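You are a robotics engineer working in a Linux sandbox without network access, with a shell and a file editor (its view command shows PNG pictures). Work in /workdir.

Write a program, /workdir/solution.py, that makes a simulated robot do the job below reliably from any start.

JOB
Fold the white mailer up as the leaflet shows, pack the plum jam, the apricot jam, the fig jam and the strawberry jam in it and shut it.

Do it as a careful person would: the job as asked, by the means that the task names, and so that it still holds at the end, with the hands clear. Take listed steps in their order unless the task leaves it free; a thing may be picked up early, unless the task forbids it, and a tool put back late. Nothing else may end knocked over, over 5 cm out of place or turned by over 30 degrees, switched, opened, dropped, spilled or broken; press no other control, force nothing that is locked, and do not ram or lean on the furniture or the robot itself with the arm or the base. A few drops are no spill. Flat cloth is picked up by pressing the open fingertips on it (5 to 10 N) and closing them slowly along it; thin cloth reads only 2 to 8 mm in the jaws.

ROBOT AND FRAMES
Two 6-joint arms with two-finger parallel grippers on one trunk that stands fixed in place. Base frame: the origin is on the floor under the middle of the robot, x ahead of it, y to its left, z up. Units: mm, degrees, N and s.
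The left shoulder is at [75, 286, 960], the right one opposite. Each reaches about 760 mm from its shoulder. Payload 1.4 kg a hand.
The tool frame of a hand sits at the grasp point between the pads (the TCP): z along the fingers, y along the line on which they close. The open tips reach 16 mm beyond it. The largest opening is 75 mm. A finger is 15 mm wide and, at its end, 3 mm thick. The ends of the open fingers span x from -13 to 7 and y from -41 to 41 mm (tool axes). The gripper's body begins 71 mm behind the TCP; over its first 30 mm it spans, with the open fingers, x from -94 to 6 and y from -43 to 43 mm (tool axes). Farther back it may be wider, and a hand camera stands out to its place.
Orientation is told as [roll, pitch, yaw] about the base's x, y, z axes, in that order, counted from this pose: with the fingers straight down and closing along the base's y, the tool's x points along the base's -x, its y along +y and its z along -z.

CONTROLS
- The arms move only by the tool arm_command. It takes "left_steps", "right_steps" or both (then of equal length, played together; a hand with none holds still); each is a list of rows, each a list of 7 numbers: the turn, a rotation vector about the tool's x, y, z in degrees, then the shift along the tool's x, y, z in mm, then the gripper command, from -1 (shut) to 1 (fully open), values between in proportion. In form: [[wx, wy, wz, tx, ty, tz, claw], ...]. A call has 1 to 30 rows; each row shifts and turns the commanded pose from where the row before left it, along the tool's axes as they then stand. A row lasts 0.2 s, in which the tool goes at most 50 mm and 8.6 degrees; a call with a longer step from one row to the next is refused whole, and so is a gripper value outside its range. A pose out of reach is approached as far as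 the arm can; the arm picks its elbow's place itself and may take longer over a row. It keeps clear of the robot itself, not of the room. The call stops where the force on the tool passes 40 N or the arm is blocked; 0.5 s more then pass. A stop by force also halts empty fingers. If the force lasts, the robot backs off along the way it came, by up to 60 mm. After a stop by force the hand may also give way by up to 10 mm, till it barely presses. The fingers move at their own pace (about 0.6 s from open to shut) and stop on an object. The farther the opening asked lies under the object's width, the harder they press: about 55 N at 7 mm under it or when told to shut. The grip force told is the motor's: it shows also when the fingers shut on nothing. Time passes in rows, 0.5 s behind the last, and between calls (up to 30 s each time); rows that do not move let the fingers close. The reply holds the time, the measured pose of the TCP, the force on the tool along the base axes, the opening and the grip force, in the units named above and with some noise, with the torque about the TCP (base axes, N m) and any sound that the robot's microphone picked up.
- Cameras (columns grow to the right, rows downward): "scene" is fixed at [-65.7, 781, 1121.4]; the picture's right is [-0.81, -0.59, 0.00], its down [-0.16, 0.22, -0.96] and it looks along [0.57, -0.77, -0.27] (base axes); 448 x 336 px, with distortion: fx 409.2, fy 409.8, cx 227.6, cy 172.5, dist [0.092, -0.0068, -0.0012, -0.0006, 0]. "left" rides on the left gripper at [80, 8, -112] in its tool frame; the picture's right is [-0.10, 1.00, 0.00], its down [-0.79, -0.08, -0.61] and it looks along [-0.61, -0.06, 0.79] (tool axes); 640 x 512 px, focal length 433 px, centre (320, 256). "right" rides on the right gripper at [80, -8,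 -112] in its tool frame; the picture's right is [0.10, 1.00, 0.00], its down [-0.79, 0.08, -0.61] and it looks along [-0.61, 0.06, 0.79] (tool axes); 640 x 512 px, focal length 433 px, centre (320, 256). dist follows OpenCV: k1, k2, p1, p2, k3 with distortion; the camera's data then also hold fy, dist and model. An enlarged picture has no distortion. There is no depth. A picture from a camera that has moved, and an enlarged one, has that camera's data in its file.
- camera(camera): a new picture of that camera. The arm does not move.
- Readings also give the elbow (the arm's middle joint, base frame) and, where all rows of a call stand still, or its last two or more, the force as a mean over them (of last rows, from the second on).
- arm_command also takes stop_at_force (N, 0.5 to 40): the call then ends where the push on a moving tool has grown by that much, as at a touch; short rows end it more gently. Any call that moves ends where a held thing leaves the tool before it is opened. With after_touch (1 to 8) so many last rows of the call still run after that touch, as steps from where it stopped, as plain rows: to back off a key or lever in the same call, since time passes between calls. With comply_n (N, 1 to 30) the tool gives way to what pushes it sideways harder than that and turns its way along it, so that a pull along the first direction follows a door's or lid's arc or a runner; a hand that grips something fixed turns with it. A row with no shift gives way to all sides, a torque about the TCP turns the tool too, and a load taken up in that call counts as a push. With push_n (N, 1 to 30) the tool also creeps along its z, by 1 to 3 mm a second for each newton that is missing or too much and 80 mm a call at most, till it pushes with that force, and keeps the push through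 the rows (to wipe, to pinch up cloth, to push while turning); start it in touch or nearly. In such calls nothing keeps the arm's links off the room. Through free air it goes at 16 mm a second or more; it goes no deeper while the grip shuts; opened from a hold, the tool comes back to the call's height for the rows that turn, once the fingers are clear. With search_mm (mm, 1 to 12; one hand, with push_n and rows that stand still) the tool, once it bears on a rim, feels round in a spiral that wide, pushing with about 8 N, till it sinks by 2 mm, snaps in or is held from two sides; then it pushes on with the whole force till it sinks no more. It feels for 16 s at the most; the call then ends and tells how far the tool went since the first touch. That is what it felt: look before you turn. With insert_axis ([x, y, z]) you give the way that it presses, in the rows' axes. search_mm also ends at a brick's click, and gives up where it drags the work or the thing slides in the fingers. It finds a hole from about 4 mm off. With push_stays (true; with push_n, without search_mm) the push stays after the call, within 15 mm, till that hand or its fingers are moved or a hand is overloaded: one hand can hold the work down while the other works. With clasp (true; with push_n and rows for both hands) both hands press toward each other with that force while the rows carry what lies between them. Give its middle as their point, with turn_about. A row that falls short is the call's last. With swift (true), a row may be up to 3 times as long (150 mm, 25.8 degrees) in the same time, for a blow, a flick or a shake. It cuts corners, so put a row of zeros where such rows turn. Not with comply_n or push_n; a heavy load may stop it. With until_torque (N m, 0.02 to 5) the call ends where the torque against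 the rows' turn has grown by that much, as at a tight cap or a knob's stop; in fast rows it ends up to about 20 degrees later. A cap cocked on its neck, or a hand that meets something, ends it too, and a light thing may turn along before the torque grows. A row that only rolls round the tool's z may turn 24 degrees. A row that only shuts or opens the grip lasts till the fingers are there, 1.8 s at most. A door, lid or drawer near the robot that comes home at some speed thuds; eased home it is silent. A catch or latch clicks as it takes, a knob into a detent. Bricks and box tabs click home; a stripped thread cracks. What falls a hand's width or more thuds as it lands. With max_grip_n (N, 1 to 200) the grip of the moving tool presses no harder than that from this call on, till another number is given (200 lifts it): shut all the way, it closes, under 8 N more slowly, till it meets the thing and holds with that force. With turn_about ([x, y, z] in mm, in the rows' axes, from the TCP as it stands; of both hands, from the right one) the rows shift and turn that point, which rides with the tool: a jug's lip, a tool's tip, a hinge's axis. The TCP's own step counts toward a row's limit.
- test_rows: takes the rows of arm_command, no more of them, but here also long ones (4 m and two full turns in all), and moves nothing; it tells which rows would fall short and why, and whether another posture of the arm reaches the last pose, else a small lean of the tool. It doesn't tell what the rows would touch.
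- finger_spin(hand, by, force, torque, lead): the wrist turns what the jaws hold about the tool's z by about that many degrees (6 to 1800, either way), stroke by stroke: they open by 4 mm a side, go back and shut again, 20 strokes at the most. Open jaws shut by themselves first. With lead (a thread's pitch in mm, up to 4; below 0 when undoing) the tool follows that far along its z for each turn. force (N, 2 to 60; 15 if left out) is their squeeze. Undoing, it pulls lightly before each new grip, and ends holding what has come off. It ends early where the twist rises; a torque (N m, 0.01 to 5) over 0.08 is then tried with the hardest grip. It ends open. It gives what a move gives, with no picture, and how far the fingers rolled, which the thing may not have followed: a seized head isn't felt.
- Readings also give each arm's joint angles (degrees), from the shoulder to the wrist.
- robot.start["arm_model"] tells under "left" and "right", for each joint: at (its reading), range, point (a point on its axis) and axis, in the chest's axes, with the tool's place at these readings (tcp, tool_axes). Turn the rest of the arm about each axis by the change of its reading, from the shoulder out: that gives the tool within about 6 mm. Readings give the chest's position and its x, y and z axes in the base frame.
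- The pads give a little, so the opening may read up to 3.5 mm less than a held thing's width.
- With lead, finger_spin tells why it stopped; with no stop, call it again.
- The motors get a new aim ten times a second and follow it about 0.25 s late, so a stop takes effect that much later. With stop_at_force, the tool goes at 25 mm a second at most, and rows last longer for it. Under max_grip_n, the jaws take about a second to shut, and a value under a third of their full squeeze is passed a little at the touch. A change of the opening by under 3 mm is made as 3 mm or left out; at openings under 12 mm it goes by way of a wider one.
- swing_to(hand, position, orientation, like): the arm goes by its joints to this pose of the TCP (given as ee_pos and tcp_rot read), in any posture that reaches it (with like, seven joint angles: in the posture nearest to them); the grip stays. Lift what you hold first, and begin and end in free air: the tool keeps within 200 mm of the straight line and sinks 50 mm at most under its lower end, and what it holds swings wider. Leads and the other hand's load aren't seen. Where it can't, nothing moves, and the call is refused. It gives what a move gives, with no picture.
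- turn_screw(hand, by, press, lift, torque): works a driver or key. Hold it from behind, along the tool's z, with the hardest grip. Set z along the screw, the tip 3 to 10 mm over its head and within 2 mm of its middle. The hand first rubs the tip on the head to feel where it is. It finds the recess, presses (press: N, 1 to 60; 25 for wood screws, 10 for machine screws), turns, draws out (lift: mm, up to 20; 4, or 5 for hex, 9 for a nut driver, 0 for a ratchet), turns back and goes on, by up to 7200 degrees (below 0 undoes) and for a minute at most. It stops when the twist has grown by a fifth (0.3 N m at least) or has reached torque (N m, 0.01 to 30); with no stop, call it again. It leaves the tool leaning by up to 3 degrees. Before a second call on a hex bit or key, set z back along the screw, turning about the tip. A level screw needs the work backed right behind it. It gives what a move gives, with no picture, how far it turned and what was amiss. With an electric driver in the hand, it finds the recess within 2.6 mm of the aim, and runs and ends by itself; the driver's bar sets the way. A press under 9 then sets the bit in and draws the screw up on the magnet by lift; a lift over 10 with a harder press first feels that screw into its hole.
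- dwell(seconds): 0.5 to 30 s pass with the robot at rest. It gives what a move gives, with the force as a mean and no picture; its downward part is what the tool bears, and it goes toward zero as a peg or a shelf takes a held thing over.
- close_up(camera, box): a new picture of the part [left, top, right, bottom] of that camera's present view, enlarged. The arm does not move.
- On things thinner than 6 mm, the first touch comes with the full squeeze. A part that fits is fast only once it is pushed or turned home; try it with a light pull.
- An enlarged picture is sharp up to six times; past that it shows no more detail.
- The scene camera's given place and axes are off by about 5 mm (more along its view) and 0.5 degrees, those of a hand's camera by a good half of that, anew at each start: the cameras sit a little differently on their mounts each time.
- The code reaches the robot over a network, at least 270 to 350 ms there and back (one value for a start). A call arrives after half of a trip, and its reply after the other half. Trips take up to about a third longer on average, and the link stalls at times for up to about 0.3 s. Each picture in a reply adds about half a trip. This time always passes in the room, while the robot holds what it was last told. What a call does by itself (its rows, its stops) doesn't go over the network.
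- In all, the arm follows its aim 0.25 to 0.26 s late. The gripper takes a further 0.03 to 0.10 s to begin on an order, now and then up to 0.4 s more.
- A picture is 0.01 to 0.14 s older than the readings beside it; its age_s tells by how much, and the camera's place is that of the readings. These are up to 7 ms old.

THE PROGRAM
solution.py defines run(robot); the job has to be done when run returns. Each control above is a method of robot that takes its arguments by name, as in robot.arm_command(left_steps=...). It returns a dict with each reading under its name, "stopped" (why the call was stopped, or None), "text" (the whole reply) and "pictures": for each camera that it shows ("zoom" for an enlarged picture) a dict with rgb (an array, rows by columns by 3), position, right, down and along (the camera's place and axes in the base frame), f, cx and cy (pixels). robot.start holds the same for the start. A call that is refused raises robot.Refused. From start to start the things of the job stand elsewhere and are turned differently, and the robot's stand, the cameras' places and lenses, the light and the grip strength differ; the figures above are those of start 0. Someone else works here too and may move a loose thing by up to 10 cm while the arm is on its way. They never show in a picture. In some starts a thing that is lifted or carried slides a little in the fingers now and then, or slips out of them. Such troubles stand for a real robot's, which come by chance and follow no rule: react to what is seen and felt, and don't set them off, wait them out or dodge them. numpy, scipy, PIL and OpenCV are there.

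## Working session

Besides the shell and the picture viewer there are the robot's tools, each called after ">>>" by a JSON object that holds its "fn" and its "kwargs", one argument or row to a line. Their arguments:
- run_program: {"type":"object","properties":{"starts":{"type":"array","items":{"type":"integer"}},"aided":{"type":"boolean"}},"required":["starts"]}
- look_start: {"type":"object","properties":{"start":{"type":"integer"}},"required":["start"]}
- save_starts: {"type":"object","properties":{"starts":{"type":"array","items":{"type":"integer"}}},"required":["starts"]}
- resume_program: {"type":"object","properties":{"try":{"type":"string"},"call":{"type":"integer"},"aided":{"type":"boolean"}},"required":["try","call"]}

Start 0 reads:
clock: 0.0
left_ee_pos: [266.5, 67.8, 983.8]
left_tcp_rot: [0.0, -0.6, -0.7]
left_contact_force: [-0.4, -0.2, 0.0]
left_ft_torque: [-0.05, 0.01, -0.02]
left_finger_gap: 75.1
left_finger_force: 0.0
left_joint angles: [43.1, 14.9, 0.0, 86.8, 77.9, 90.4, 42.4]
left_elbow: [124.0, 239.9, 1215.3]
right_ee_pos: [238.3, -486.1, 982.8]
right_tcp_rot: [-0.4, 0.1, -0.6]
right_contact_force: [0.6, -0.3, -0.8]
right_ft_torque: [-0.01, -0.01, 0.0]
right_finger_gap: 75.1
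right_finger_force: 0.0
right_joint angles: [-39.8, 3.7, 0.0, 100.1, 75.9, 90.4, -39.1]
right_elbow: [88.1, -324.0, 1223.2]
chest position: [0.1, 0.1, 960.0]
chest axes: [[1.0, -0.0004, 0.0], [0.0004, 1.0, 0.0], [0.0, 0.0, 1.0]]
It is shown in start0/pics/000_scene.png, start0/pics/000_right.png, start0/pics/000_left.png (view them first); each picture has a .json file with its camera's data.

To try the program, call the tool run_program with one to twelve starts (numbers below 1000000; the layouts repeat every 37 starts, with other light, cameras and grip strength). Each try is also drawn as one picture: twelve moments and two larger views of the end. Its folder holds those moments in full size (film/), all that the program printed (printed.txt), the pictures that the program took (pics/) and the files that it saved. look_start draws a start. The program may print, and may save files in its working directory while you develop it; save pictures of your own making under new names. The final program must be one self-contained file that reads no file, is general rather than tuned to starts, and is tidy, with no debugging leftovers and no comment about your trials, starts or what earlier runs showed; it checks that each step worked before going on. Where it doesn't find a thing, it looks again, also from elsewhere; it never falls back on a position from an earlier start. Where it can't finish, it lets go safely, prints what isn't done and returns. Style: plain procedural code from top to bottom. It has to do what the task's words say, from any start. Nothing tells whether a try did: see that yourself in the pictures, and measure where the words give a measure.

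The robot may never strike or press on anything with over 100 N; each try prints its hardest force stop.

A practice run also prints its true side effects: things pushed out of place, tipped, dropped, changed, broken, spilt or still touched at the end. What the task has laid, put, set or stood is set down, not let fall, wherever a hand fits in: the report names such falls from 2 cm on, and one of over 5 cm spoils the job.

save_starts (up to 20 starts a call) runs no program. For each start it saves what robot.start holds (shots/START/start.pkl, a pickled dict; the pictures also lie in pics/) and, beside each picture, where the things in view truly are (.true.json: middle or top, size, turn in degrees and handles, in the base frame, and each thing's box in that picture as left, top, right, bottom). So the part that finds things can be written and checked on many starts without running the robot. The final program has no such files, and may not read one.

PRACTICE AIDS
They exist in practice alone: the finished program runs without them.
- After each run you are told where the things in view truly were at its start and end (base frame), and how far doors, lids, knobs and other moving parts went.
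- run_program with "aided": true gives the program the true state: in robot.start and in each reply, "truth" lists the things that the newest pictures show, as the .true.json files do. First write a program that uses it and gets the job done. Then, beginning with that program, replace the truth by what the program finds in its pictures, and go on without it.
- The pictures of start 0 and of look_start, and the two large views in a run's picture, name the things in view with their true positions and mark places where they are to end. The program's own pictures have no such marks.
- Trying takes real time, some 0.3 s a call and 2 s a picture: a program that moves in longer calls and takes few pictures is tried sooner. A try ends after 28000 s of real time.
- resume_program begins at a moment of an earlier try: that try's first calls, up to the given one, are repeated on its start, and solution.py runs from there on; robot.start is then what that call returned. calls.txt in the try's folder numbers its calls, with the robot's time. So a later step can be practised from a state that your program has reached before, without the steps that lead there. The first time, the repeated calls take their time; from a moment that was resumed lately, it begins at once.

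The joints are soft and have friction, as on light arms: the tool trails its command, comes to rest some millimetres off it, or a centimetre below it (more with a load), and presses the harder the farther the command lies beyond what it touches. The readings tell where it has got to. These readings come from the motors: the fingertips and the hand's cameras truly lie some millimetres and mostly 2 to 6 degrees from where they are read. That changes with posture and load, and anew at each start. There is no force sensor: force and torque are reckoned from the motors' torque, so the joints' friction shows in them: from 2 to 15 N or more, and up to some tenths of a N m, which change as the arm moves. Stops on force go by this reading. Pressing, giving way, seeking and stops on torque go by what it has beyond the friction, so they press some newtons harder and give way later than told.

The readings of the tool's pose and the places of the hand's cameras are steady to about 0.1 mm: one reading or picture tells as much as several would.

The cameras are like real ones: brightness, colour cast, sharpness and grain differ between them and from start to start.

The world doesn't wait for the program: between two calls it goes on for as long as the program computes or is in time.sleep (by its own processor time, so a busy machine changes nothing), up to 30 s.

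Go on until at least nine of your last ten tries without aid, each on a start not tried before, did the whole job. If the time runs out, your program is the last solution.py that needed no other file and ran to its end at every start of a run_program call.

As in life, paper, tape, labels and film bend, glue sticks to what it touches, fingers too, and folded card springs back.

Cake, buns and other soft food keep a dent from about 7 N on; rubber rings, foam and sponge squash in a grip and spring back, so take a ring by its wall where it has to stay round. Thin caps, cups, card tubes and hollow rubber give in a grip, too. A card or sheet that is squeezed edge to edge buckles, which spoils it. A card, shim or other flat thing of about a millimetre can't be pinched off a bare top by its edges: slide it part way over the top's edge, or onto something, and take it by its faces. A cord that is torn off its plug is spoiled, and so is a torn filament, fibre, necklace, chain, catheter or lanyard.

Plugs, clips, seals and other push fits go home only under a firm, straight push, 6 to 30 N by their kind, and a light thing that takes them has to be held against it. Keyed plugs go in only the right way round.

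```bash
cd /workdir; ls -laR . | head -50; for f in start0/pics/*.json; do echo $f; cat $f; echo; done; nproc; free -g; python3 -V
```

```text
.:
total 16
drwxr-xr-x  4 agent agent 4096 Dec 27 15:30 .
drwxr-xr-x 22 root  root  4096 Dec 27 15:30 ..
drwxr-xr-x  2 agent agent 4096 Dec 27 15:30 pics
drwxr-xr-x  3 agent agent 4096 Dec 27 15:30 start0

./pics:
total 8
drwxr-xr-x 2 agent agent 4096 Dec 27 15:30 .
drwxr-xr-x 4 agent agent 4096 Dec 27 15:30 ..

./start0:
total 12
drwxr-xr-x 3 agent agent 4096 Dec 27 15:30 .
drwxr-xr-x 4 agent agent 4096 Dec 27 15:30 ..
drwxr-xr-x 2 agent agent 4096 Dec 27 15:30 pics

./start0/pics:
total 1156
drwxr-xr-x 2 agent agent   4096 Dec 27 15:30 .
drwxr-xr-x 3 agent agent   4096 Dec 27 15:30 ..
-rw-r--r-- 1 agent agent    195 Jan  1  1970 000_left.json
-rw-r--r-- 1 agent agent 464536 Jan  1  1970 000_left.png
-rw-r--r-- 1 agent agent    197 Jan  1  1970 000_right.json
-rw-r--r-- 1 agent agent 445866 Jan  1  1970 000_right.png
-rw-r--r-- 1 agent agent    275 Jan  1  1970 000_scene.json
-rw-r--r-- 1 agent agent 248887 Jan  1  1970 000_scene.png
start0/pics/000_left.json
{"position": [185.8, 74.7, 1094.7], "right": [0.1087, 0.9941, 0.0003], "down": [0.7803, -0.0855, 0.6196], "along": [0.616, -0.0671, -0.7849], "f": 432.6, "cx": 320.0, "cy": 256.0, "age_s": 0.054}
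start0/pics/000_right.json
{"position": [159.1, -493.1, 1094.2], "right": [-0.0868, 0.9962, -0.0072], "down": [0.789, 0.0732, 0.6101], "along": [0.6083, 0.0474, -0.7923], "f": 432.6, "cx": 320.0, "cy": 256.0, "age_s": 0.027}
start0/pics/000_scene.json
{"position": [-65.7, 781.0, 1121.4], "right": [-0.8053, -0.5929, 0.0], "down": [-0.1612, 0.219, -0.9623], "along": [0.5705, -0.7749, -0.2719], "f": 409.2, "cx": 227.6, "cy": 172.5, "fy": 409.8, "dist": [0.092, -0.0068, -0.0012, -0.0006, 0], "model": "radial", "age_s": 0.025}
2
               total        used        free      shared  buff/cache   available
Mem:               3           0           3           0           0           3
Swap:              0           0           0
Python 3.13.15
```

View /workdir/start0/pics/000_scene.png

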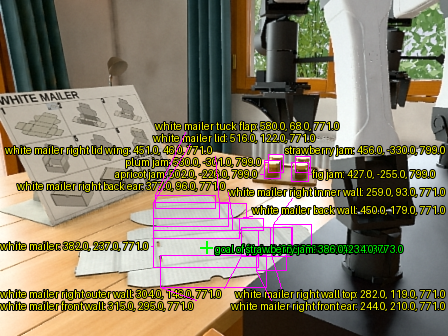

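View /workdir/start0/pics/000_right.png

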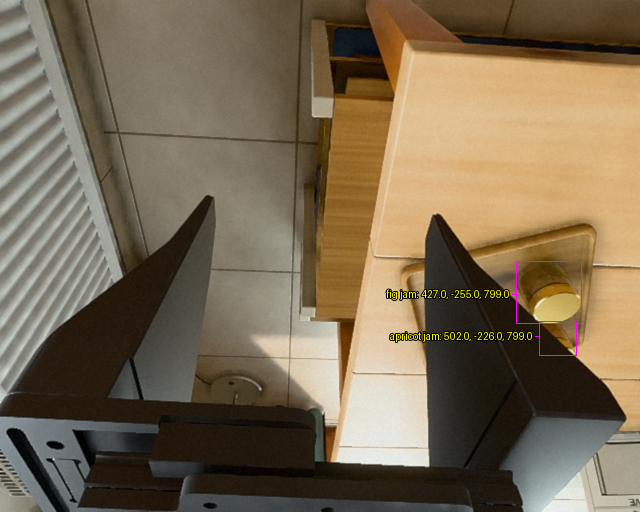

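View /workdir/start0/pics/000_left.png

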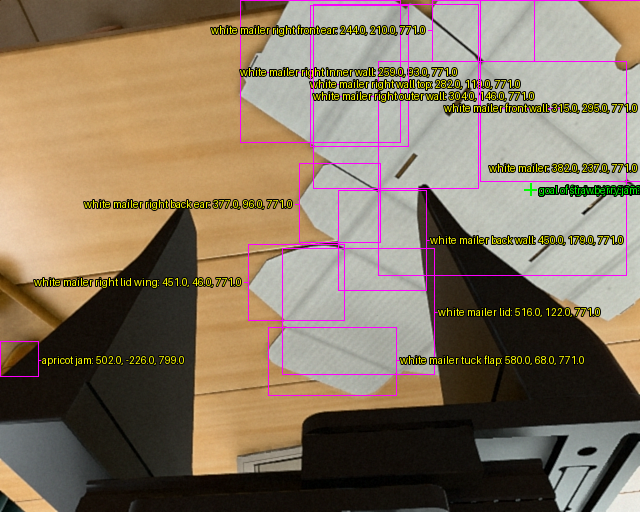

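>>> {"fn": "save_starts", "kwargs": {
  "starts": [0,1,2,3,4,5,6,7,8,9,10,11,12,13,14,15,16,17,18,19]
}}

```text
shots/0: start.pkl, pics/000_scene.true.json, pics/000_right.true.json, pics/000_left.true.json
shots/1: start.pkl, pics/000_scene.true.json, pics/000_right.true.json, pics/000_left.true.json
shots/2: start.pkl, pics/000_scene.true.json, pics/000_right.true.json, pics/000_left.true.json
shots/3: start.pkl, pics/000_scene.true.json, pics/000_right.true.json, pics/000_left.true.json
shots/4: start.pkl, pics/000_scene.true.json, pics/000_right.true.json, pics/000_left.true.json
shots/5: start.pkl, pics/000_scene.true.json, pics/000_right.true.json, pics/000_left.true.json
shots/6: start.pkl, pics/000_scene.true.json, pics/000_right.true.json, pics/000_left.true.json
shots/7: start.pkl, pics/000_scene.true.json, pics/000_right.true.json, pics/000_left.true.json
shots/8: start.pkl, pics/000_scene.true.json, pics/000_right.true.json, pics/000_left.true.json
shots/9: start.pkl, pics/000_scene.true.json, pics/000_right.true.json, pics/000_left.true.json
shots/10: start.pkl, pics/000_scene.true.json, pics/000_right.true.json, pics/000_left.true.json
shots/11: start.pkl, pics/000_scene.true.json, pics/000_right.true.json, pics/000_left.true.json
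shots/12: start.pkl, pics/000_scene.true.json, pics/000_right.true.json, pics/000_left.true.json
shots/13: start.pkl, pics/000_scene.true.json, pics/000_right.true.json, pics/000_left.true.json
shots/14: start.pkl, pics/000_scene.true.json, pics/000_right.true.json, pics/000_left.true.json
shots/15: start.pkl, pics/000_scene.true.json, pics/000_right.true.json, pics/000_left.true.json
shots/16: start.pkl, pics/000_scene.true.json, pics/000_right.true.json, pics/000_left.true.json
shots/17: start.pkl, pics/000_scene.true.json, pics/000_right.true.json, pics/000_left.true.json
shots/18: start.pkl, pics/000_scene.true.json, pics/000_right.true.json, pics/000_left.true.json
shots/19: start.pkl, pics/000_scene.true.json, pics/000_right.true.json, pics/000_left.true.json
```

>>> {"fn": "look_start", "kwargs": {
  "start": 1
}}

```text
clock: 0.0
left_ee_pos: [274.5, 5.7, 983.2]
left_tcp_rot: [-0.2, -0.5, -0.7]
left_contact_force: [0.4, 0.8, 0.3]
left_ft_torque: [0.0, 0.0, 0.04]
left_finger_gap: 74.9
left_finger_force: 0.1
left_joint angles: [48.9, 26.9, 0.0, 70.5, 82.2, 90.3, 48.2]
left_elbow: [151.9, 195.0, 1196.1]
right_ee_pos: [287.5, -306.7, 982.2]
right_tcp_rot: [0.3, -0.3, 0.5]
right_contact_force: [-0.2, 0.1, -0.2]
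right_ft_torque: [-0.01, 0.01, -0.02]
right_finger_gap: 74.9
right_finger_force: 0.0
right_joint angles: [-1.5, -0.5, 0.0, 104.5, 75.6, 89.7, -2.0]
right_elbow: [78.0, -300.0, 1224.0]
chest position: [0.1, -0.1, 960.2]
chest axes: [[1.0, -0.0004, 0.0], [0.0004, 1.0, 0.0], [0.0, 0.0, 1.0]]
pictures: runs/002_start1/pics/000_scene.png, runs/002_start1/pics/000_right.png, runs/002_start1/pics/000_left.png
```

```bash
cd /workdir; ls -la shots/0 shots/0/pics; cat shots/0/pics/000_scene.true.json; echo; python3 -c "
import pickle
d=pickle.load(open('shots/0/start.pkl','rb'))
for k,v in d.items():
    if k=='pictures':
        for c,p in v.items(): print(c,{a:(b if a!='rgb' else b.shape) for a,b in p.items()})
    else: print(k,':',v)
"; pip list 2>/dev/null
```

```text
shots/0:
total 2380
drwxr-xr-x  3 agent agent    4096 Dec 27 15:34 .
drwxr-xr-x 22 agent agent    4096 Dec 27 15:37 ..
drwxr-xr-x  2 agent agent    4096 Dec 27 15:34 pics
-rw-r--r--  1 agent agent 2422416 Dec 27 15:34 start.pkl

shots/0/pics:
total 1176
drwxr-xr-x 2 agent agent   4096 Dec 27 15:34 .
drwxr-xr-x 3 agent agent   4096 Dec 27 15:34 ..
-rw-r--r-- 1 agent agent    195 Jan  1  1970 000_left.json
-rw-r--r-- 1 agent agent 468793 Jan  1  1970 000_left.png
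-rw-r--r-- 1 agent agent   3224 Jan  1  1970 000_left.true.json
-rw-r--r-- 1 agent agent    197 Jan  1  1970 000_right.json
-rw-r--r-- 1 agent agent 465760 Jan  1  1970 000_right.png
-rw-r--r-- 1 agent agent   2949 Jan  1  1970 000_right.true.json
-rw-r--r-- 1 agent agent    275 Jan  1  1970 000_scene.json
-rw-r--r-- 1 agent agent 229990 Jan  1  1970 000_scene.png
-rw-r--r-- 1 agent agent   3326 Jan  1  1970 000_scene.true.json
{"time_s": 0.0, "things": [{"name": "white mailer", "centre": [382.0, 237.0, 771.0], "size": [176.0, 115.0, 3.0], "yaw": -131.0, "tilt": 0, "foot_top_z": [770.0, 773.0], "box": [153, 230, 258, 267]}, {"name": "plum jam", "centre": [530.0, -301.0, 799.0], "size": [45.0, 44.0, 46.0], "yaw": 123.0, "tilt": 0, "foot_top_z": [776.0, 822.0], "box": [268, 154, 283, 172]}, {"name": "white mailer inside", "top": [386.0, 234.0, 773.0], "size": [132.0, 88.0], "yaw": -131.0}, {"name": "apricot jam", "centre": [502.0, -226.0, 799.0], "size": [45.0, 44.0, 46.0], "yaw": 99.0, "tilt": 0, "foot_top_z": [776.0, 822.0], "box": [264, 160, 280, 178]}, {"name": "fig jam", "centre": [427.0, -255.0, 799.0], "size": [45.0, 44.0, 46.0], "yaw": 123.0, "tilt": 0, "foot_top_z": [776.0, 822.0], "box": [291, 162, 308, 181]}, {"name": "strawberry jam", "centre": [456.0, -330.0, 799.0], "size": [45.0, 44.0, 46.0], "yaw": 99.0, "tilt": 0, "foot_top_z": [776.0, 822.0], "box": [295, 156, 310, 172]}, {"name": "white mailer right inner wall", "centre": [259.0, 93.0, 771.0], "handles": [[244.0, 76.0, 771.0]], "moves": "turns", "axis": [-0.76, 0.65, 0.0], "pivot": [280.0, 117.0, 771.0], "now": 0.0, "shut_open": [90.0, 0.0], "box": [273, 224, 311, 249]}, {"name": "white mailer right wall top", "centre": [282.0, 119.0, 771.0], "moves": "turns", "axis": [-0.76, 0.65, 0.0], "pivot": [284.0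, 122.0, 771.0], "now": -0.0, "shut_open": [90.0, 0.0], "box": [270, 227, 292, 251]}, {"name": "white mailer right outer wall", "centre": [304.0, 146.0, 771.0], "moves": "turns", "axis": [-0.76, 0.65, 0.0], "pivot": [325.0, 170.0, 771.0], "now": -0.0, "shut_open": [90.0, 0.0], "box": [241, 227, 291, 256]}, {"name": "white mailer right back ear", "centre": [377.0, 96.0, 771.0], "handles": [[361.0, 84.0, 771.0]], "moves": "turns", "axis": [-0.76, 0.65, 0.0], "pivot": [395.0, 114.0, 771.0], "now": -0.0, "shut_open": [90.0, 0.0], "box": [232, 218, 263, 230]}, {"name": "white mailer right front ear", "centre": [244.0, 210.0, 771.0], "handles": [[234.0, 193.0, 771.0]], "moves": "turns", "axis": [-0.76, 0.65, 0.0], "pivot": [259.0, 231.0, 771.0], "now": -0.0, "shut_open": [90.0, 0.0], "box": [256, 252, 286, 270]}, {"name": "white mailer right lid wing", "centre": [451.0, 46.0, 771.0], "handles": [[446.0, 21.0, 771.0]], "moves": "turns", "axis": [-0.76, 0.65, 0.0], "pivot": [465.0, 65.0, 771.0], "now": 0.0, "shut_open": [90.0, 0.0], "box": [219, 203, 246, 218]}, {"name": "white mailer back wall", "centre": [450.0, 179.0, 771.0], "moves": "turns", "axis": [-0.65, -0.76, 0.0], "pivot": [426.0, 200.0, 771.0], "now": -0.0, "shut_open": [90.0, 0.0], "box": [153, 218, 239, 238]}, {"name": "white mailer front wall", "centre": [315.0, 295.0, 771.0], "moves": "turns", "axis": [0.65, 0.76, 0.0], "pivot": [339.0, 274.0, 771.0], "now": 0.0, "shut_open": [90.0, 0.0], "box": [160, 255, 266, 287]}, {"name": "white mailer lid", "centre": [516.0, 122.0, 771.0], "moves": "turns", "axis": [-0.65, -0.76, 0.0], "pivot": [474.0, 159.0, 771.0], "now": 0.0, "shut_open": [90.0, 0.0], "box": [153, 202, 228, 226]}, {"name": "white mailer tuck flap", "centre": [580.0, 68.0, 771.0], "handles": [[595.0, 55.0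, 771.0]], "moves": "turns", "axis": [-0.65, -0.76, 0.0], "pivot": [559.0, 86.0, 771.0], "now": 0.0, "shut_open": [90.0, 0.0], "box": [155, 195, 215, 208]}]}
stopped : None
text : clock: 0.0
left_ee_pos: [266.5, 67.8, 983.8]
left_tcp_rot: [0.0, -0.6, -0.7]
left_contact_force: [-0.4, -0.2, 0.0]
left_ft_torque: [-0.05, 0.01, -0.02]
left_finger_gap: 75.1
left_finger_force: 0.0
left_joint angles: [43.1, 14.9, 0.0, 86.8, 77.9, 90.4, 42.4]
left_elbow: [124.0, 239.9, 1215.3]
right_ee_pos: [238.3, -486.1, 982.8]
right_tcp_rot: [-0.4, 0.1, -0.6]
right_contact_force: [0.6, -0.3, -0.8]
right_ft_torque: [-0.01, -0.01, 0.0]
right_finger_gap: 75.1
right_finger_force: 0.0
right_joint angles: [-39.8, 3.7, 0.0, 100.1, 75.9, 90.4, -39.1]
right_elbow: [88.1, -324.0, 1223.2]
chest position: [0.1, 0.1, 960.0]
chest axes: [[1.0, -0.0004, 0.0], [0.0004, 1.0, 0.0], [0.0, 0.0, 1.0]]
clock : 0.0
left_ee_pos : [266.5, 67.8, 983.8]
left_tcp_rot : [0.0, -0.6, -0.7]
left_contact_force : [-0.4, -0.2, 0.0]
left_ft_torque : [-0.05, 0.01, -0.02]
left_finger_gap : 75.1
left_finger_force : 0.0
left_joint angles : [43.1, 14.9, 0.0, 86.8, 77.9, 90.4, 42.4]
left_elbow : [124.0, 239.9, 1215.3]
right_ee_pos : [238.3, -486.1, 982.8]
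right_tcp_rot : [-0.4, 0.1, -0.6]
right_contact_force : [0.6, -0.3, -0.8]
right_ft_torque : [-0.01, -0.01, 0.0]
right_finger_gap : 75.1
right_finger_force : 0.0
right_joint angles : [-39.8, 3.7, 0.0, 100.1, 75.9, 90.4, -39.1]
right_elbow : [88.1, -324.0, 1223.2]
chest position : [0.1, 0.1, 960.0]
chest axes : [[1.0, -0.0004, 0.0], [0.0004, 1.0, 0.0], [0.0, 0.0, 1.0]]
scene {'position': array([ -65.7,  781. , 1121.4]), 'right': array([-0.8053, -0.5929,  0.    ]), 'down': array([-0.1612,  0.219 , -0.9623]), 'along': array([ 0.5705, -0.7749, -0.2719]), 'f': 409.2, 'cx': 227.6, 'cy': 172.5, 'fy': 409.8, 'dist': array([ 0.092 , -0.0068, -0.0012, -0.0006,  0.    ]), 'model': 'radial', 'age_s': 0.025, 'rgb': (336, 448, 3)}
right {'position': array([ 159.1, -493.1, 1094.2]), 'right': array([-0.0868,  0.9962, -0.0072]), 'down': array([0.789 , 0.0732, 0.6101]), 'along': array([ 0.6083,  0.0474, -0.7923]), 'f': 432.6, 'cx': 320.0, 'cy': 256.0, 'age_s': 0.027, 'rgb': (512, 640, 3)}
left {'position': array([ 185.8,   74.7, 1094.7]), 'right': array([1.087e-01, 9.941e-01, 3.000e-04]), 'down': array([ 0.7803, -0.0855,  0.6196]), 'along': array([ 0.616 , -0.0671, -0.7849]), 'f': 432.6, 'cx': 320.0, 'cy': 256.0, 'age_s': 0.054, 'rgb': (512, 640, 3)}
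arm_model : {'left': {'at': [43.07, 14.88, 0.0, 86.77, 77.9, 90.37, 42.41], 'range': [[-148.0, 173.0], [-88.0, 118.0], [0.0, 0.0], [2.0, 175.0], [-88.0, 88.0], [2.0, 178.0], [-118.0, 118.0]], 'point': [[60.0, 300.0, -40.9], [74.6, 286.3, 0.0], [74.6, 286.3, 0.0], [124.1, 240.0, 255.1], [308.3, 67.9, 264.4], [337.6, 40.6, 190.7], [309.1, 67.5, 155.1]], 'axis': [[0.0, 0.0, -1.0], [0.6828, 0.7306, 0.0], [0.0, 0.0, 0.0], [0.6828, 0.7306, 0.0], [0.6828, 0.7306, 0.0], [0.7306, -0.6828, 0.0077], [-0.01, 0.0006, 1.0]], 'slides': [False, False, False, False, False, False, False], 'tcp': [266.4, 67.9, 23.7], 'tool_axes': [[-0.9999, 0.0114, -0.01], [0.0114, 0.9999, -0.0005], [0.01, -0.0006, -1.0]]}, 'right': {'at': [-39.77, 3.73, 0.0, 100.13, 75.92, 90.38, -39.15], 'range': [[-148.0, 173.0], [-88.0, 118.0], [0.0, 0.0], [2.0, 175.0], [-88.0, 88.0], [2.0, 178.0], [-118.0, 118.0]], 'point': [[60.0, -300.0, -40.9], [75.4, -312.8, 0.0], [75.4, -312.8, 0.0], [88.6, -323.8, 263.4], [282.5, -485.1, 263.0], [313.0, -510.6, 189.2], [282.6, -485.6, 153.7]], 'axis': [[0.0, 0.0, 1.0], [0.6397, 0.7687, 0.0], [0.0, 0.0, 0.0], [0.6397, 0.7687, 0.0], [0.6397, 0.7687, 0.0], [-0.7687, 0.6397, -0.0039], [-0.0012, -0.0075, -1.0]], 'slides': [False, False, False, False, False, False, False], 'tcp': [238.5, -486.1, 22.8], 'tool_axes': [[-0.9999, 0.0108, 0.0011], [0.0108, 0.9999, -0.0075], [-0.0012, -0.0075, -1.0]]}}
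```

```bash
cd /workdir; cat > summ.py <<'E'
import json,glob,pickle,numpy as np
for s in sorted(int(x.split('/')[-1]) for x in glob.glob('shots/*')):
    T={}
    for c in ['scene','left','right']:
        for t in json.load(open(f'shots/{s}/pics/000_{c}.true.json'))['things']: T[t['name']]=t
    d=pickle.load(open(f'shots/{s}/start.pkl','rb'))
    m=T.get('white mailer')
    lid=T.get('white mailer lid')
    ang=None
    if m and lid: ang=round(np.degrees(np.arctan2(lid['centre'][1]-m['centre'][1],lid['centre'][0]-m['centre'][0])))
    print(s, m and (m['centre'],m['size'],m['yaw']),'liddir',ang,[ (n[:3],[int(v) for v in T[n]['centre']]) for n in T if 'jam' in n], T['fig jam']['size'] if 'fig jam' in T else None, np.round(d['pictures']['scene']['position']), d['left_ee_pos'],d['right_ee_pos'])
E
python3 summ.py
python3 -c "
from PIL import Image
W=Image.new('RGB',(448*4,336*3))
for i in range(12): W.paste(Image.open(f'shots/{i}/pics/000_scene.png'),(448*(i%4),336*(i//4)))
W.save('pics/scenes.png')
"
```

```text
0 ([382.0, 237.0, 771.0], [176.0, 115.0, 3.0], -131.0) liddir -41 [('plu', [530, -301, 799]), ('apr', [502, -226, 799]), ('fig', [427, -255, 799]), ('str', [456, -330, 799])] [45.0, 44.0, 46.0] [ -66.  781. 1121.] [266.5, 67.8, 983.8] [238.3, -486.1, 982.8]
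1 ([315.0, 119.0, 771.0], [176.0, 115.0, 3.0], -90.0) liddir None [('plu', [465, -314, 799]), ('apr', [386, -305, 799]), ('fig', [377, -385, 799]), ('str', [457, -393, 799]), ('jam', [421, -349, 776])] [45.0, 44.0, 46.0] [ 259.  802. 1119.] [274.5, 5.7, 983.2] [287.5, -306.7, 982.2]
2 ([453.0, 226.0, 771.0], [176.0, 115.0, 3.0], -94.0) liddir None [('plu', [527, -218, 799]), ('apr', [607, -218, 799]), ('fig', [607, -138, 799]), ('str', [527, -138, 799])] [45.0, 44.0, 46.0] [ 228.  880. 1205.] [254.5, 98.0, 1020.8] [256.6, -462.4, 983.0]
3 ([463.0, 234.0, 771.0], [176.0, 115.0, 3.0], -116.0) liddir None [('plu', [458, -146, 799]), ('apr', [459, -226, 799]), ('fig', [539, -225, 799]), ('str', [538, -145, 799]), ('jam', [498, -185, 776])] [45.0, 44.0, 46.0] [  99.  792. 1322.] [249.7, 110.8, 1029.6] [258.5, -463.9, 983.9]
4 ([437.0, 175.0, 771.0], [176.0, 115.0, 3.0], -82.0) liddir None [('plu', [591, -141, 799]), ('apr', [530, -194, 799]), ('fig', [583, -254, 799]), ('str', [643, -201, 799])] [45.0, 44.0, 46.0] [ 431.  900. 1154.] [266.0, 69.3, 983.0] [246.2, -473.7, 980.9]
5 ([453.0, 264.0, 771.0], [176.0, 115.0, 3.0], -88.0) liddir None [('plu', [400, -58, 799]), ('apr', [364, -130, 799]), ('fig', [436, -166, 799]), ('str', [472, -94, 799])] [45.0, 44.0, 46.0] [ 173.  910. 1184.] [279.8, 186.1, 1027.8] [275.1, -436.1, 981.0]
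6 ([449.0, 162.0, 771.0], [176.0, 115.0, 3.0], -67.0) liddir None [('plu', [523, -223, 799]), ('apr', [462, -172, 799]), ('fig', [410, -233, 799]), ('str', [471, -284, 799])] [45.0, 44.0, 46.0] [ 376.  845. 1262.] [267.6, 52.6, 983.0] [236.0, -484.2, 980.7]
7 ([376.0, 319.0, 771.0], [176.0, 115.0, 3.0], -111.0) liddir None [('plu', [455, -19, 799]), ('apr', [416, -89, 799]), ('fig', [486, -128, 799]), ('str', [525, -58, 799])] [45.0, 44.0, 46.0] [ -57. 1276. 1237.] [318.3, 235.5, 1015.2] [288.9, -414.3, 980.7]
8 ([478.0, 158.0, 771.0], [176.0, 115.0, 3.0], -91.0) liddir None [('plu', [534, -306, 799]), ('apr', [518, -227, 799]), ('fig', [440, -243, 799]), ('str', [455, -321, 799])] [45.0, 44.0, 46.0] [ 107.  794. 1169.] [270.3, 45.6, 982.5] [229.6, -499.6, 982.0]
9 ([473.0, 316.0, 771.0], [176.0, 115.0, 3.0], -74.0) liddir None [('plu', [544, -131, 799]), ('apr', [609, -86, 799]), ('fig', [564, -20, 799]), ('str', [498, -66, 799])] [45.0, 44.0, 46.0] [-103. 1220. 1174.] [311.5, 242.8, 982.8] [283.1, -422.5, 981.7]
10 ([404.0, 279.0, 771.0], [176.0, 115.0, 3.0], -82.0) liddir None [('plu', [421, -201, 799]), ('apr', [498, -223, 799]), ('fig', [520, -146, 799]), ('str', [444, -124, 799])] [45.0, 44.0, 46.0] [ 120.  910. 1135.] [315.0, 115.3, 982.9] [267.2, -452.5, 982.6]
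11 ([433.0, 265.0, 771.0], [176.0, 115.0, 3.0], -68.0) liddir None [('plu', [564, -121, 799]), ('apr', [559, -42, 799]), ('fig', [479, -47, 799]), ('str', [484, -127, 799])] [45.0, 44.0, 46.0] [-116. 1140. 1267.] [302.8, 141.4, 982.9] [279.4, -432.5, 981.9]
12 ([330.0, 122.0, 771.0], [176.0, 115.0, 3.0], -102.0) liddir None [('plu', [461, -255, 799]), ('apr', [392, -297, 799]), ('fig', [434, -365, 799]), ('str', [502, -324, 799])] [45.0, 44.0, 46.0] [ 381.  803. 1207.] [273.2, 26.6, 982.7] [201.9, -515.2, 982.3]
13 ([476.0, 174.0, 771.0], [176.0, 115.0, 3.0], -118.0) liddir None [('plu', [539, -139, 799]), ('apr', [486, -198, 799]), ('fig', [545, -252, 799]), ('str', [599, -193, 799]), ('jam', [542, -196, 776])] [45.0, 44.0, 46.0] [ 192. 1506. 1490.] [316.2, 108.4, 983.0] [339.5, -202.1, 982.9]
14 ([347.0, 128.0, 771.0], [176.0, 115.0, 3.0], -115.0) liddir -25 [('plu', [478, -237, 799]), ('apr', [399, -246, 799]), ('fig', [408, -326, 799]), ('str', [487, -317, 799]), ('jam', [443, -281, 776])] [45.0, 44.0, 46.0] [ 514. -864. 1070.] [273.9, 19.6, 982.9] [311.5, -243.3, 1021.6]
15 ([438.0, 281.0, 771.0], [176.0, 115.0, 3.0], -87.0) liddir None [('plu', [379, -209, 799]), ('apr', [444, -256, 799]), ('fig', [491, -192, 799]), ('str', [427, -144, 799])] [45.0, 44.0, 46.0] [ 305.  935. 1243.] [301.0, 144.8, 983.9] [264.2, -460.5, 984.2]
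16 ([446.0, 113.0, 771.0], [176.0, 115.0, 3.0], -78.0) liddir None [('plu', [574, -175, 799]), ('apr', [494, -168, 799]), ('fig', [488, -248, 799]), ('str', [568, -254, 799])] [45.0, 44.0, 46.0] [ 213. 1216. 1197.] [265.5, 66.1, 984.0] [235.3, -488.8, 1020.3]
17 ([425.0, 202.0, 771.0], [176.0, 115.0, 3.0], -82.0) liddir None [('plu', [466, -99, 799]), ('apr', [413, -159, 799]), ('fig', [472, -212, 799]), ('str', [526, -152, 799])] [45.0, 44.0, 46.0] [ 126.  829. 1172.] [315.5, 110.9, 983.0] [260.9, -463.7, 981.8]
18 ([278.0, 58.0, 771.0], [176.0, 115.0, 3.0], -83.0) liddir None [('plu', [507, -273, 799]), ('apr', [439, -230, 799]), ('fig', [396, -297, 799]), ('str', [463, -340, 799]), ('jam', [451, -285, 776])] [45.0, 44.0, 46.0] [ 329.  816. 1144.] [273.6, 24.8, 982.6] [343.1, -352.6, 982.4]
19 ([395.0, 258.0, 771.0], [176.0, 115.0, 3.0], -19.0) liddir None [('plu', [496, -205, 799]), ('apr', [506, -126, 799]), ('fig', [426, -115, 799]), ('str', [416, -195, 799])] [45.0, 44.0, 46.0] [ 372.  992. 1264.] [295.9, 155.4, 983.6] [267.1, -452.6, 983.2]
```

View /workdir/pics/scenes.png

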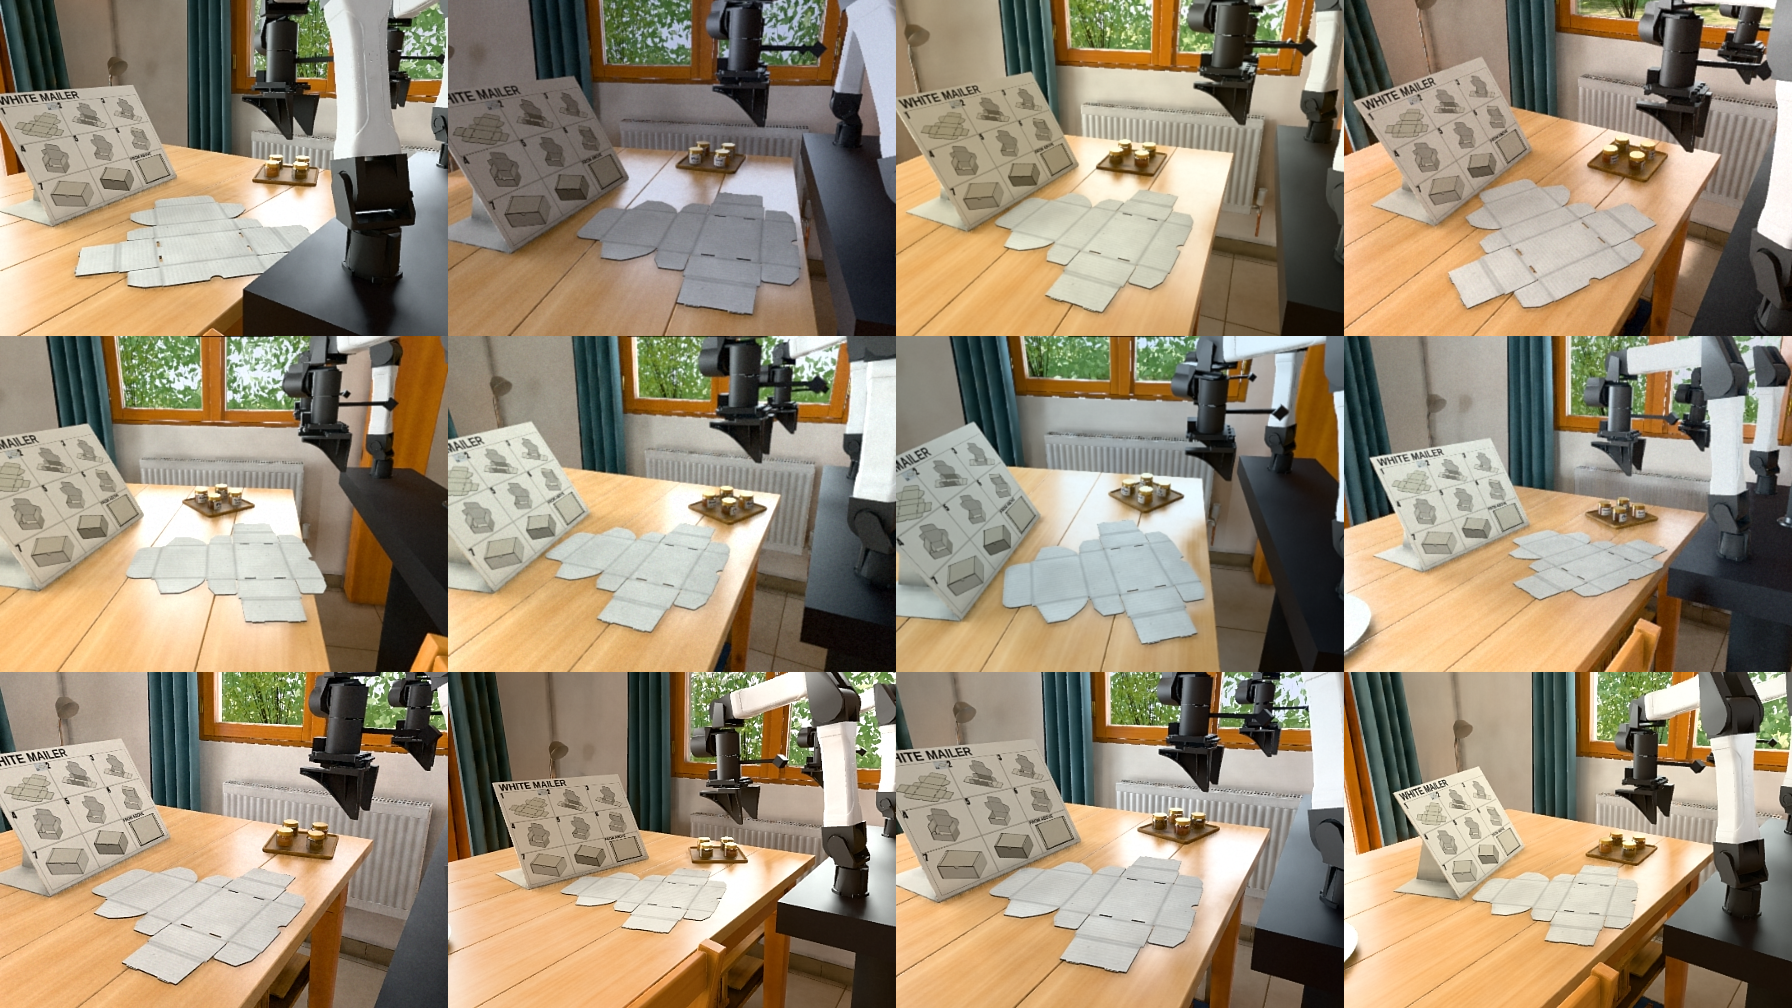

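```bash
cd /workdir; cat > solution.py <<'E'
import numpy as np
from PIL import Image
def run(robot):
    print([m for m in dir(robot) if not m.startswith('_')])
    print(robot.start.get('truth'))
    for i,b in enumerate([[0,70,190,250],[0,85,90,160],[60,75,150,150],[0,130,100,205],[70,120,170,195],[20,170,120,245],[90,150,190,225],[110,180,360,330]]):
        r=robot.close_up(camera='scene',box=b)
        p=r['pictures']['zoom']
        print({k:(v if k!='rgb' else v.shape) for k,v in p.items()})
    print(r['text'])
E
```

```text
(no output)
```

>>> {"fn": "run_program", "kwargs": {
  "starts": [1],
  "aided": true
}}

```text
start 1: the program ran to its end; ended at 4 s after 8 calls; force stops 0; side effects: none; picture: runs/003_start1/film.png
truly, at the start (base frame, mm): white mailer middle [315.0, 119.0, 771.0], turned -90.0 degrees; plum jam middle [465.0, -314.0, 799.0], turned -174.0 degrees; white mailer inside top [319.0, 119.0, 773.0], turned -90.0 degrees; apricot jam middle [386.0, -305.0, 799.0], turned 162.0 degrees; fig jam middle [377.0, -385.0, 799.0], turned -174.0 degrees; strawberry jam middle [457.0, -393.0, 799.0], turned 162.0 degrees; white mailer right outer wall middle [315.0, -1.0, 771.0], turned to -0.0 degrees (shut 90.0, open 0.0); white mailer right front ear middle [227.0, 9.0, 771.0], turned to -0.0 degrees (shut 90.0, open 0.0); white mailer right wall top middle [315.0, -36.0, 771.0], turned to -0.0 degrees (shut 90.0, open 0.0); white mailer right inner wall middle [315.0, -70.0, 771.0], turned to 0.0 degrees (shut 90.0, open 0.0); white mailer front wall middle [226.0, 119.0, 771.0], turned to 0.0 degrees (shut 90.0, open 0.0); white mailer right back ear middle [402.0, 9.0, 771.0], turned to -0.0 degrees (shut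 90.0, open 0.0); jam tray middle [421.0, -349.0, 776.0], turned 174.0 degrees; white mailer back wall middle [404.0, 119.0, 771.0], turned to -0.0 degrees (shut 90.0, open 0.0); white mailer right lid wing middle [492.0, 19.0, 771.0], turned to 0.0 degrees (shut 90.0, open 0.0); white mailer left front ear middle [227.0, 230.0, 771.0], turned to -0.0 degrees (shut 90.0, open 0.0)
truly, at the end (base frame, mm): white mailer middle [315.0, 119.0, 771.0], turned -90.0 degrees; plum jam middle [465.0, -314.0, 799.0], turned -174.0 degrees; white mailer inside top [319.0, 119.0, 773.0], turned -90.0 degrees; apricot jam middle [386.0, -305.0, 799.0], turned 162.0 degrees; fig jam middle [377.0, -385.0, 799.0], turned -174.0 degrees; strawberry jam middle [457.0, -393.0, 799.0], turned 162.0 degrees; white mailer right outer wall middle [315.0, -1.0, 771.0], turned to -0.0 degrees (shut 90.0, open 0.0); white mailer right front ear middle [227.0, 9.0, 771.0], turned to -0.0 degrees (shut 90.0, open 0.0); white mailer right wall top middle [315.0, -36.0, 771.0], turned to -0.0 degrees (shut 90.0, open 0.0); white mailer right inner wall middle [315.0, -70.0, 771.0], turned to 0.0 degrees (shut 90.0, open 0.0); white mailer front wall middle [226.0, 119.0, 771.0], turned to 0.0 degrees (shut 90.0, open 0.0); white mailer right back ear middle [402.0, 9.0, 771.0], turned to -0.0 degrees (shut 90.0, open 0.0); jam tray middle [421.0, -349.0, 776.0], turned 174.0 degrees; white mailer back wall middle [404.0, 119.0, 771.0], turned to -0.0 degrees (shut 90.0, open 0.0); white mailer right lid wing middle [492.0, 19.0, 771.0], turned to 0.0 degrees (shut 90.0, open 0.0); white mailer left front ear middle [227.0, 230.0, 771.0], turned to -0.0 degrees (shut 90.0, open 0.0)
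truly, parts that move: white mailer right outer wall turns from 90 (shut) to 0 (open) degrees: -0 at the start, -0 to -0 on the way, -0 at the end; white mailer right front ear turns from 90 (shut) to 0 (open) degrees: -0 at the start, -0 to -0 on the way, -0 at the end; white mailer right wall top turns from 90 (shut) to 0 (open) degrees: -0 at the start, -0 to -0 on the way, -0 at the end; white mailer right inner wall turns from 90 (shut) to 0 (open) degrees: 0 at the start, 0 to 0 on the way, 0 at the end; white mailer front wall turns from 90 (shut) to 0 (open) degrees: 0 at the start, 0 to 0 on the way, 0 at the end; white mailer right back ear turns from 90 (shut) to 0 (open) degrees: -0 at the start, -0 to -0 on the way, -0 at the end; white mailer back wall turns from 90 (shut) to 0 (open) degrees: -0 at the start, -0 to -0 on the way, -0 at the end; white mailer right lid wing turns from 90 (shut) to 0 (open) degrees: 0 at the start, 0 to 0 on the way, 0 at the end
centre': [492.0, 19.0, 771.0], 'handles': [[503.0, -4.0, 771.0]], 'moves': 'turns', 'axis': [-1.0, 0.0, 0.0], 'pivot': [490.0, 42.0, 771.0], 'now': 0.0, 'shut_open': [90.0, 0.0]}, {'name': 'white mailer left front ear', 'centre': [227.0, 230.0, 771.0], 'handles': [[231.0, 250.0, 771.0]], 'moves': 'turns', 'axis': [1.0, 0.0, 0.0], 'pivot': [225.0, 204.0, 771.0], 'now': -0.0, 'shut_open': [90.0, 0.0]}]
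{'position': array([ 258.7,  801.7, 1119.1]), 'right': array([-0.9723, -0.2339,  0.    ]), 'down': array([-0.0728,  0.3025, -0.9504]), 'along': array([ 0.2223, -0.924 , -0.3111]), 'f': 733.4, 'cx': 426.1, 'cy': 189.1, 'age_s': 0.032, 'rgb': (333, 448, 3)}
{'position': array([ 258.7,  801.7, 1119.1]), 'right': array([-0.9723, -0.2339,  0.    ]), 'down': array([-0.0728,  0.3025, -0.9504]), 'along': array([ 0.2223, -0.924 , -0.3111]), 'f': 1773.6, 'cx': 1026.6, 'cy': 386.8, 'age_s': 0.036, 'rgb': (333, 448, 3)}
{'position': array([ 258.7,  801.7, 1119.1]), 'right': array([-0.9723, -0.2339,  0.    ]), 'down': array([-0.0728,  0.3025, -0.9504]), 'along': array([ 0.2223, -0.924 , -0.3111]), 'f': 1761.9, 'cx': 764.5, 'cy': 431.1, 'age_s': 0.04, 'rgb': (333, 448, 3)}
{'position': array([ 258.7,  801.7, 1119.1]), 'right': array([-0.9723, -0.2339,  0.    ]), 'down': array([-0.0728,  0.3025, -0.9504]), 'along': array([ 0.2223, -0.924 , -0.3111]), 'f': 1767.8, 'cx': 1003.4, 'cy': 188.1, 'age_s': 0.054, 'rgb': (333, 448, 3)}
{'position': array([ 258.7,  801.7, 1119.1]), 'right': array([-0.9723, -0.2339,  0.    ]), 'down': array([-0.0728,  0.3025, -0.9504]), 'along': array([ 0.2223, -0.924 , -0.3111]), 'f': 1756.1, 'cx': 698.1, 'cy': 232.9, 'age_s': 0.025, 'rgb': (333, 448, 3)}
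{'position': array([ 258.7,  801.7, 1119.1]), 'right': array([-0.9723, -0.2339,  0.    ]), 'down': array([-0.0728,  0.3025, -0.9504]), 'along': array([ 0.2223, -0.924 , -0.3111]), 'f': 1765.8, 'cx': 917.0, 'cy': 10.9, 'age_s': 0.05, 'rgb': (333, 448, 3)}
{'position': array([ 258.7,  801.7, 1119.1]), 'right': array([-0.9723, -0.2339,  0.    ]), 'down': array([-0.0728,  0.3025, -0.9504]), 'along': array([ 0.2223, -0.924 , -0.3111]), 'f': 1754.2, 'cx': 610.4, 'cy': 99.7, 'age_s': 0.03, 'rgb': (333, 448, 3)}
{'position': array([ 258.7,  801.7, 1119.1]), 'right': array([-0.9723, -0.2339,  0.    ]), 'down': array([-0.0728,  0.3025, -0.9504]), 'along': array([ 0.2223, -0.924 , -0.3111]), 'f': 711.8, 'cx': 210.8, 'cy': 25.3, 'age_s': 0.035, 'rgb': (333, 448, 3)}
1.81 times; it has an f, cx and cy of its own
```

>>> {"fn": "save_starts", "kwargs": {
  "starts": [20,21,22,23,24,25,26,27,28,29,30,31,32,33,34,35,36]
}}

```text
shots/20: start.pkl, pics/000_scene.true.json, pics/000_right.true.json, pics/000_left.true.json
shots/21: start.pkl, pics/000_scene.true.json, pics/000_right.true.json, pics/000_left.true.json
shots/22: start.pkl, pics/000_scene.true.json, pics/000_right.true.json, pics/000_left.true.json
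shots/23: start.pkl, pics/000_scene.true.json, pics/000_right.true.json, pics/000_left.true.json
shots/24: start.pkl, pics/000_scene.true.json, pics/000_right.true.json, pics/000_left.true.json
shots/25: start.pkl, pics/000_scene.true.json, pics/000_right.true.json, pics/000_left.true.json
shots/26: start.pkl, pics/000_scene.true.json, pics/000_right.true.json, pics/000_left.true.json
shots/27: start.pkl, pics/000_scene.true.json, pics/000_right.true.json, pics/000_left.true.json
shots/28: start.pkl, pics/000_scene.true.json, pics/000_right.true.json, pics/000_left.true.json
shots/29: start.pkl, pics/000_scene.true.json, pics/000_right.true.json, pics/000_left.true.json
shots/30: start.pkl, pics/000_scene.true.json, pics/000_right.true.json, pics/000_left.true.json
shots/31: start.pkl, pics/000_scene.true.json, pics/000_right.true.json, pics/000_left.true.json
shots/32: start.pkl, pics/000_scene.true.json, pics/000_right.true.json, pics/000_left.true.json
shots/33: start.pkl, pics/000_scene.true.json, pics/000_right.true.json, pics/000_left.true.json
shots/34: start.pkl, pics/000_scene.true.json, pics/000_right.true.json, pics/000_left.true.json
shots/35: start.pkl, pics/000_scene.true.json, pics/000_right.true.json, pics/000_left.true.json
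shots/36: start.pkl, pics/000_scene.true.json, pics/000_right.true.json, pics/000_left.true.json
```

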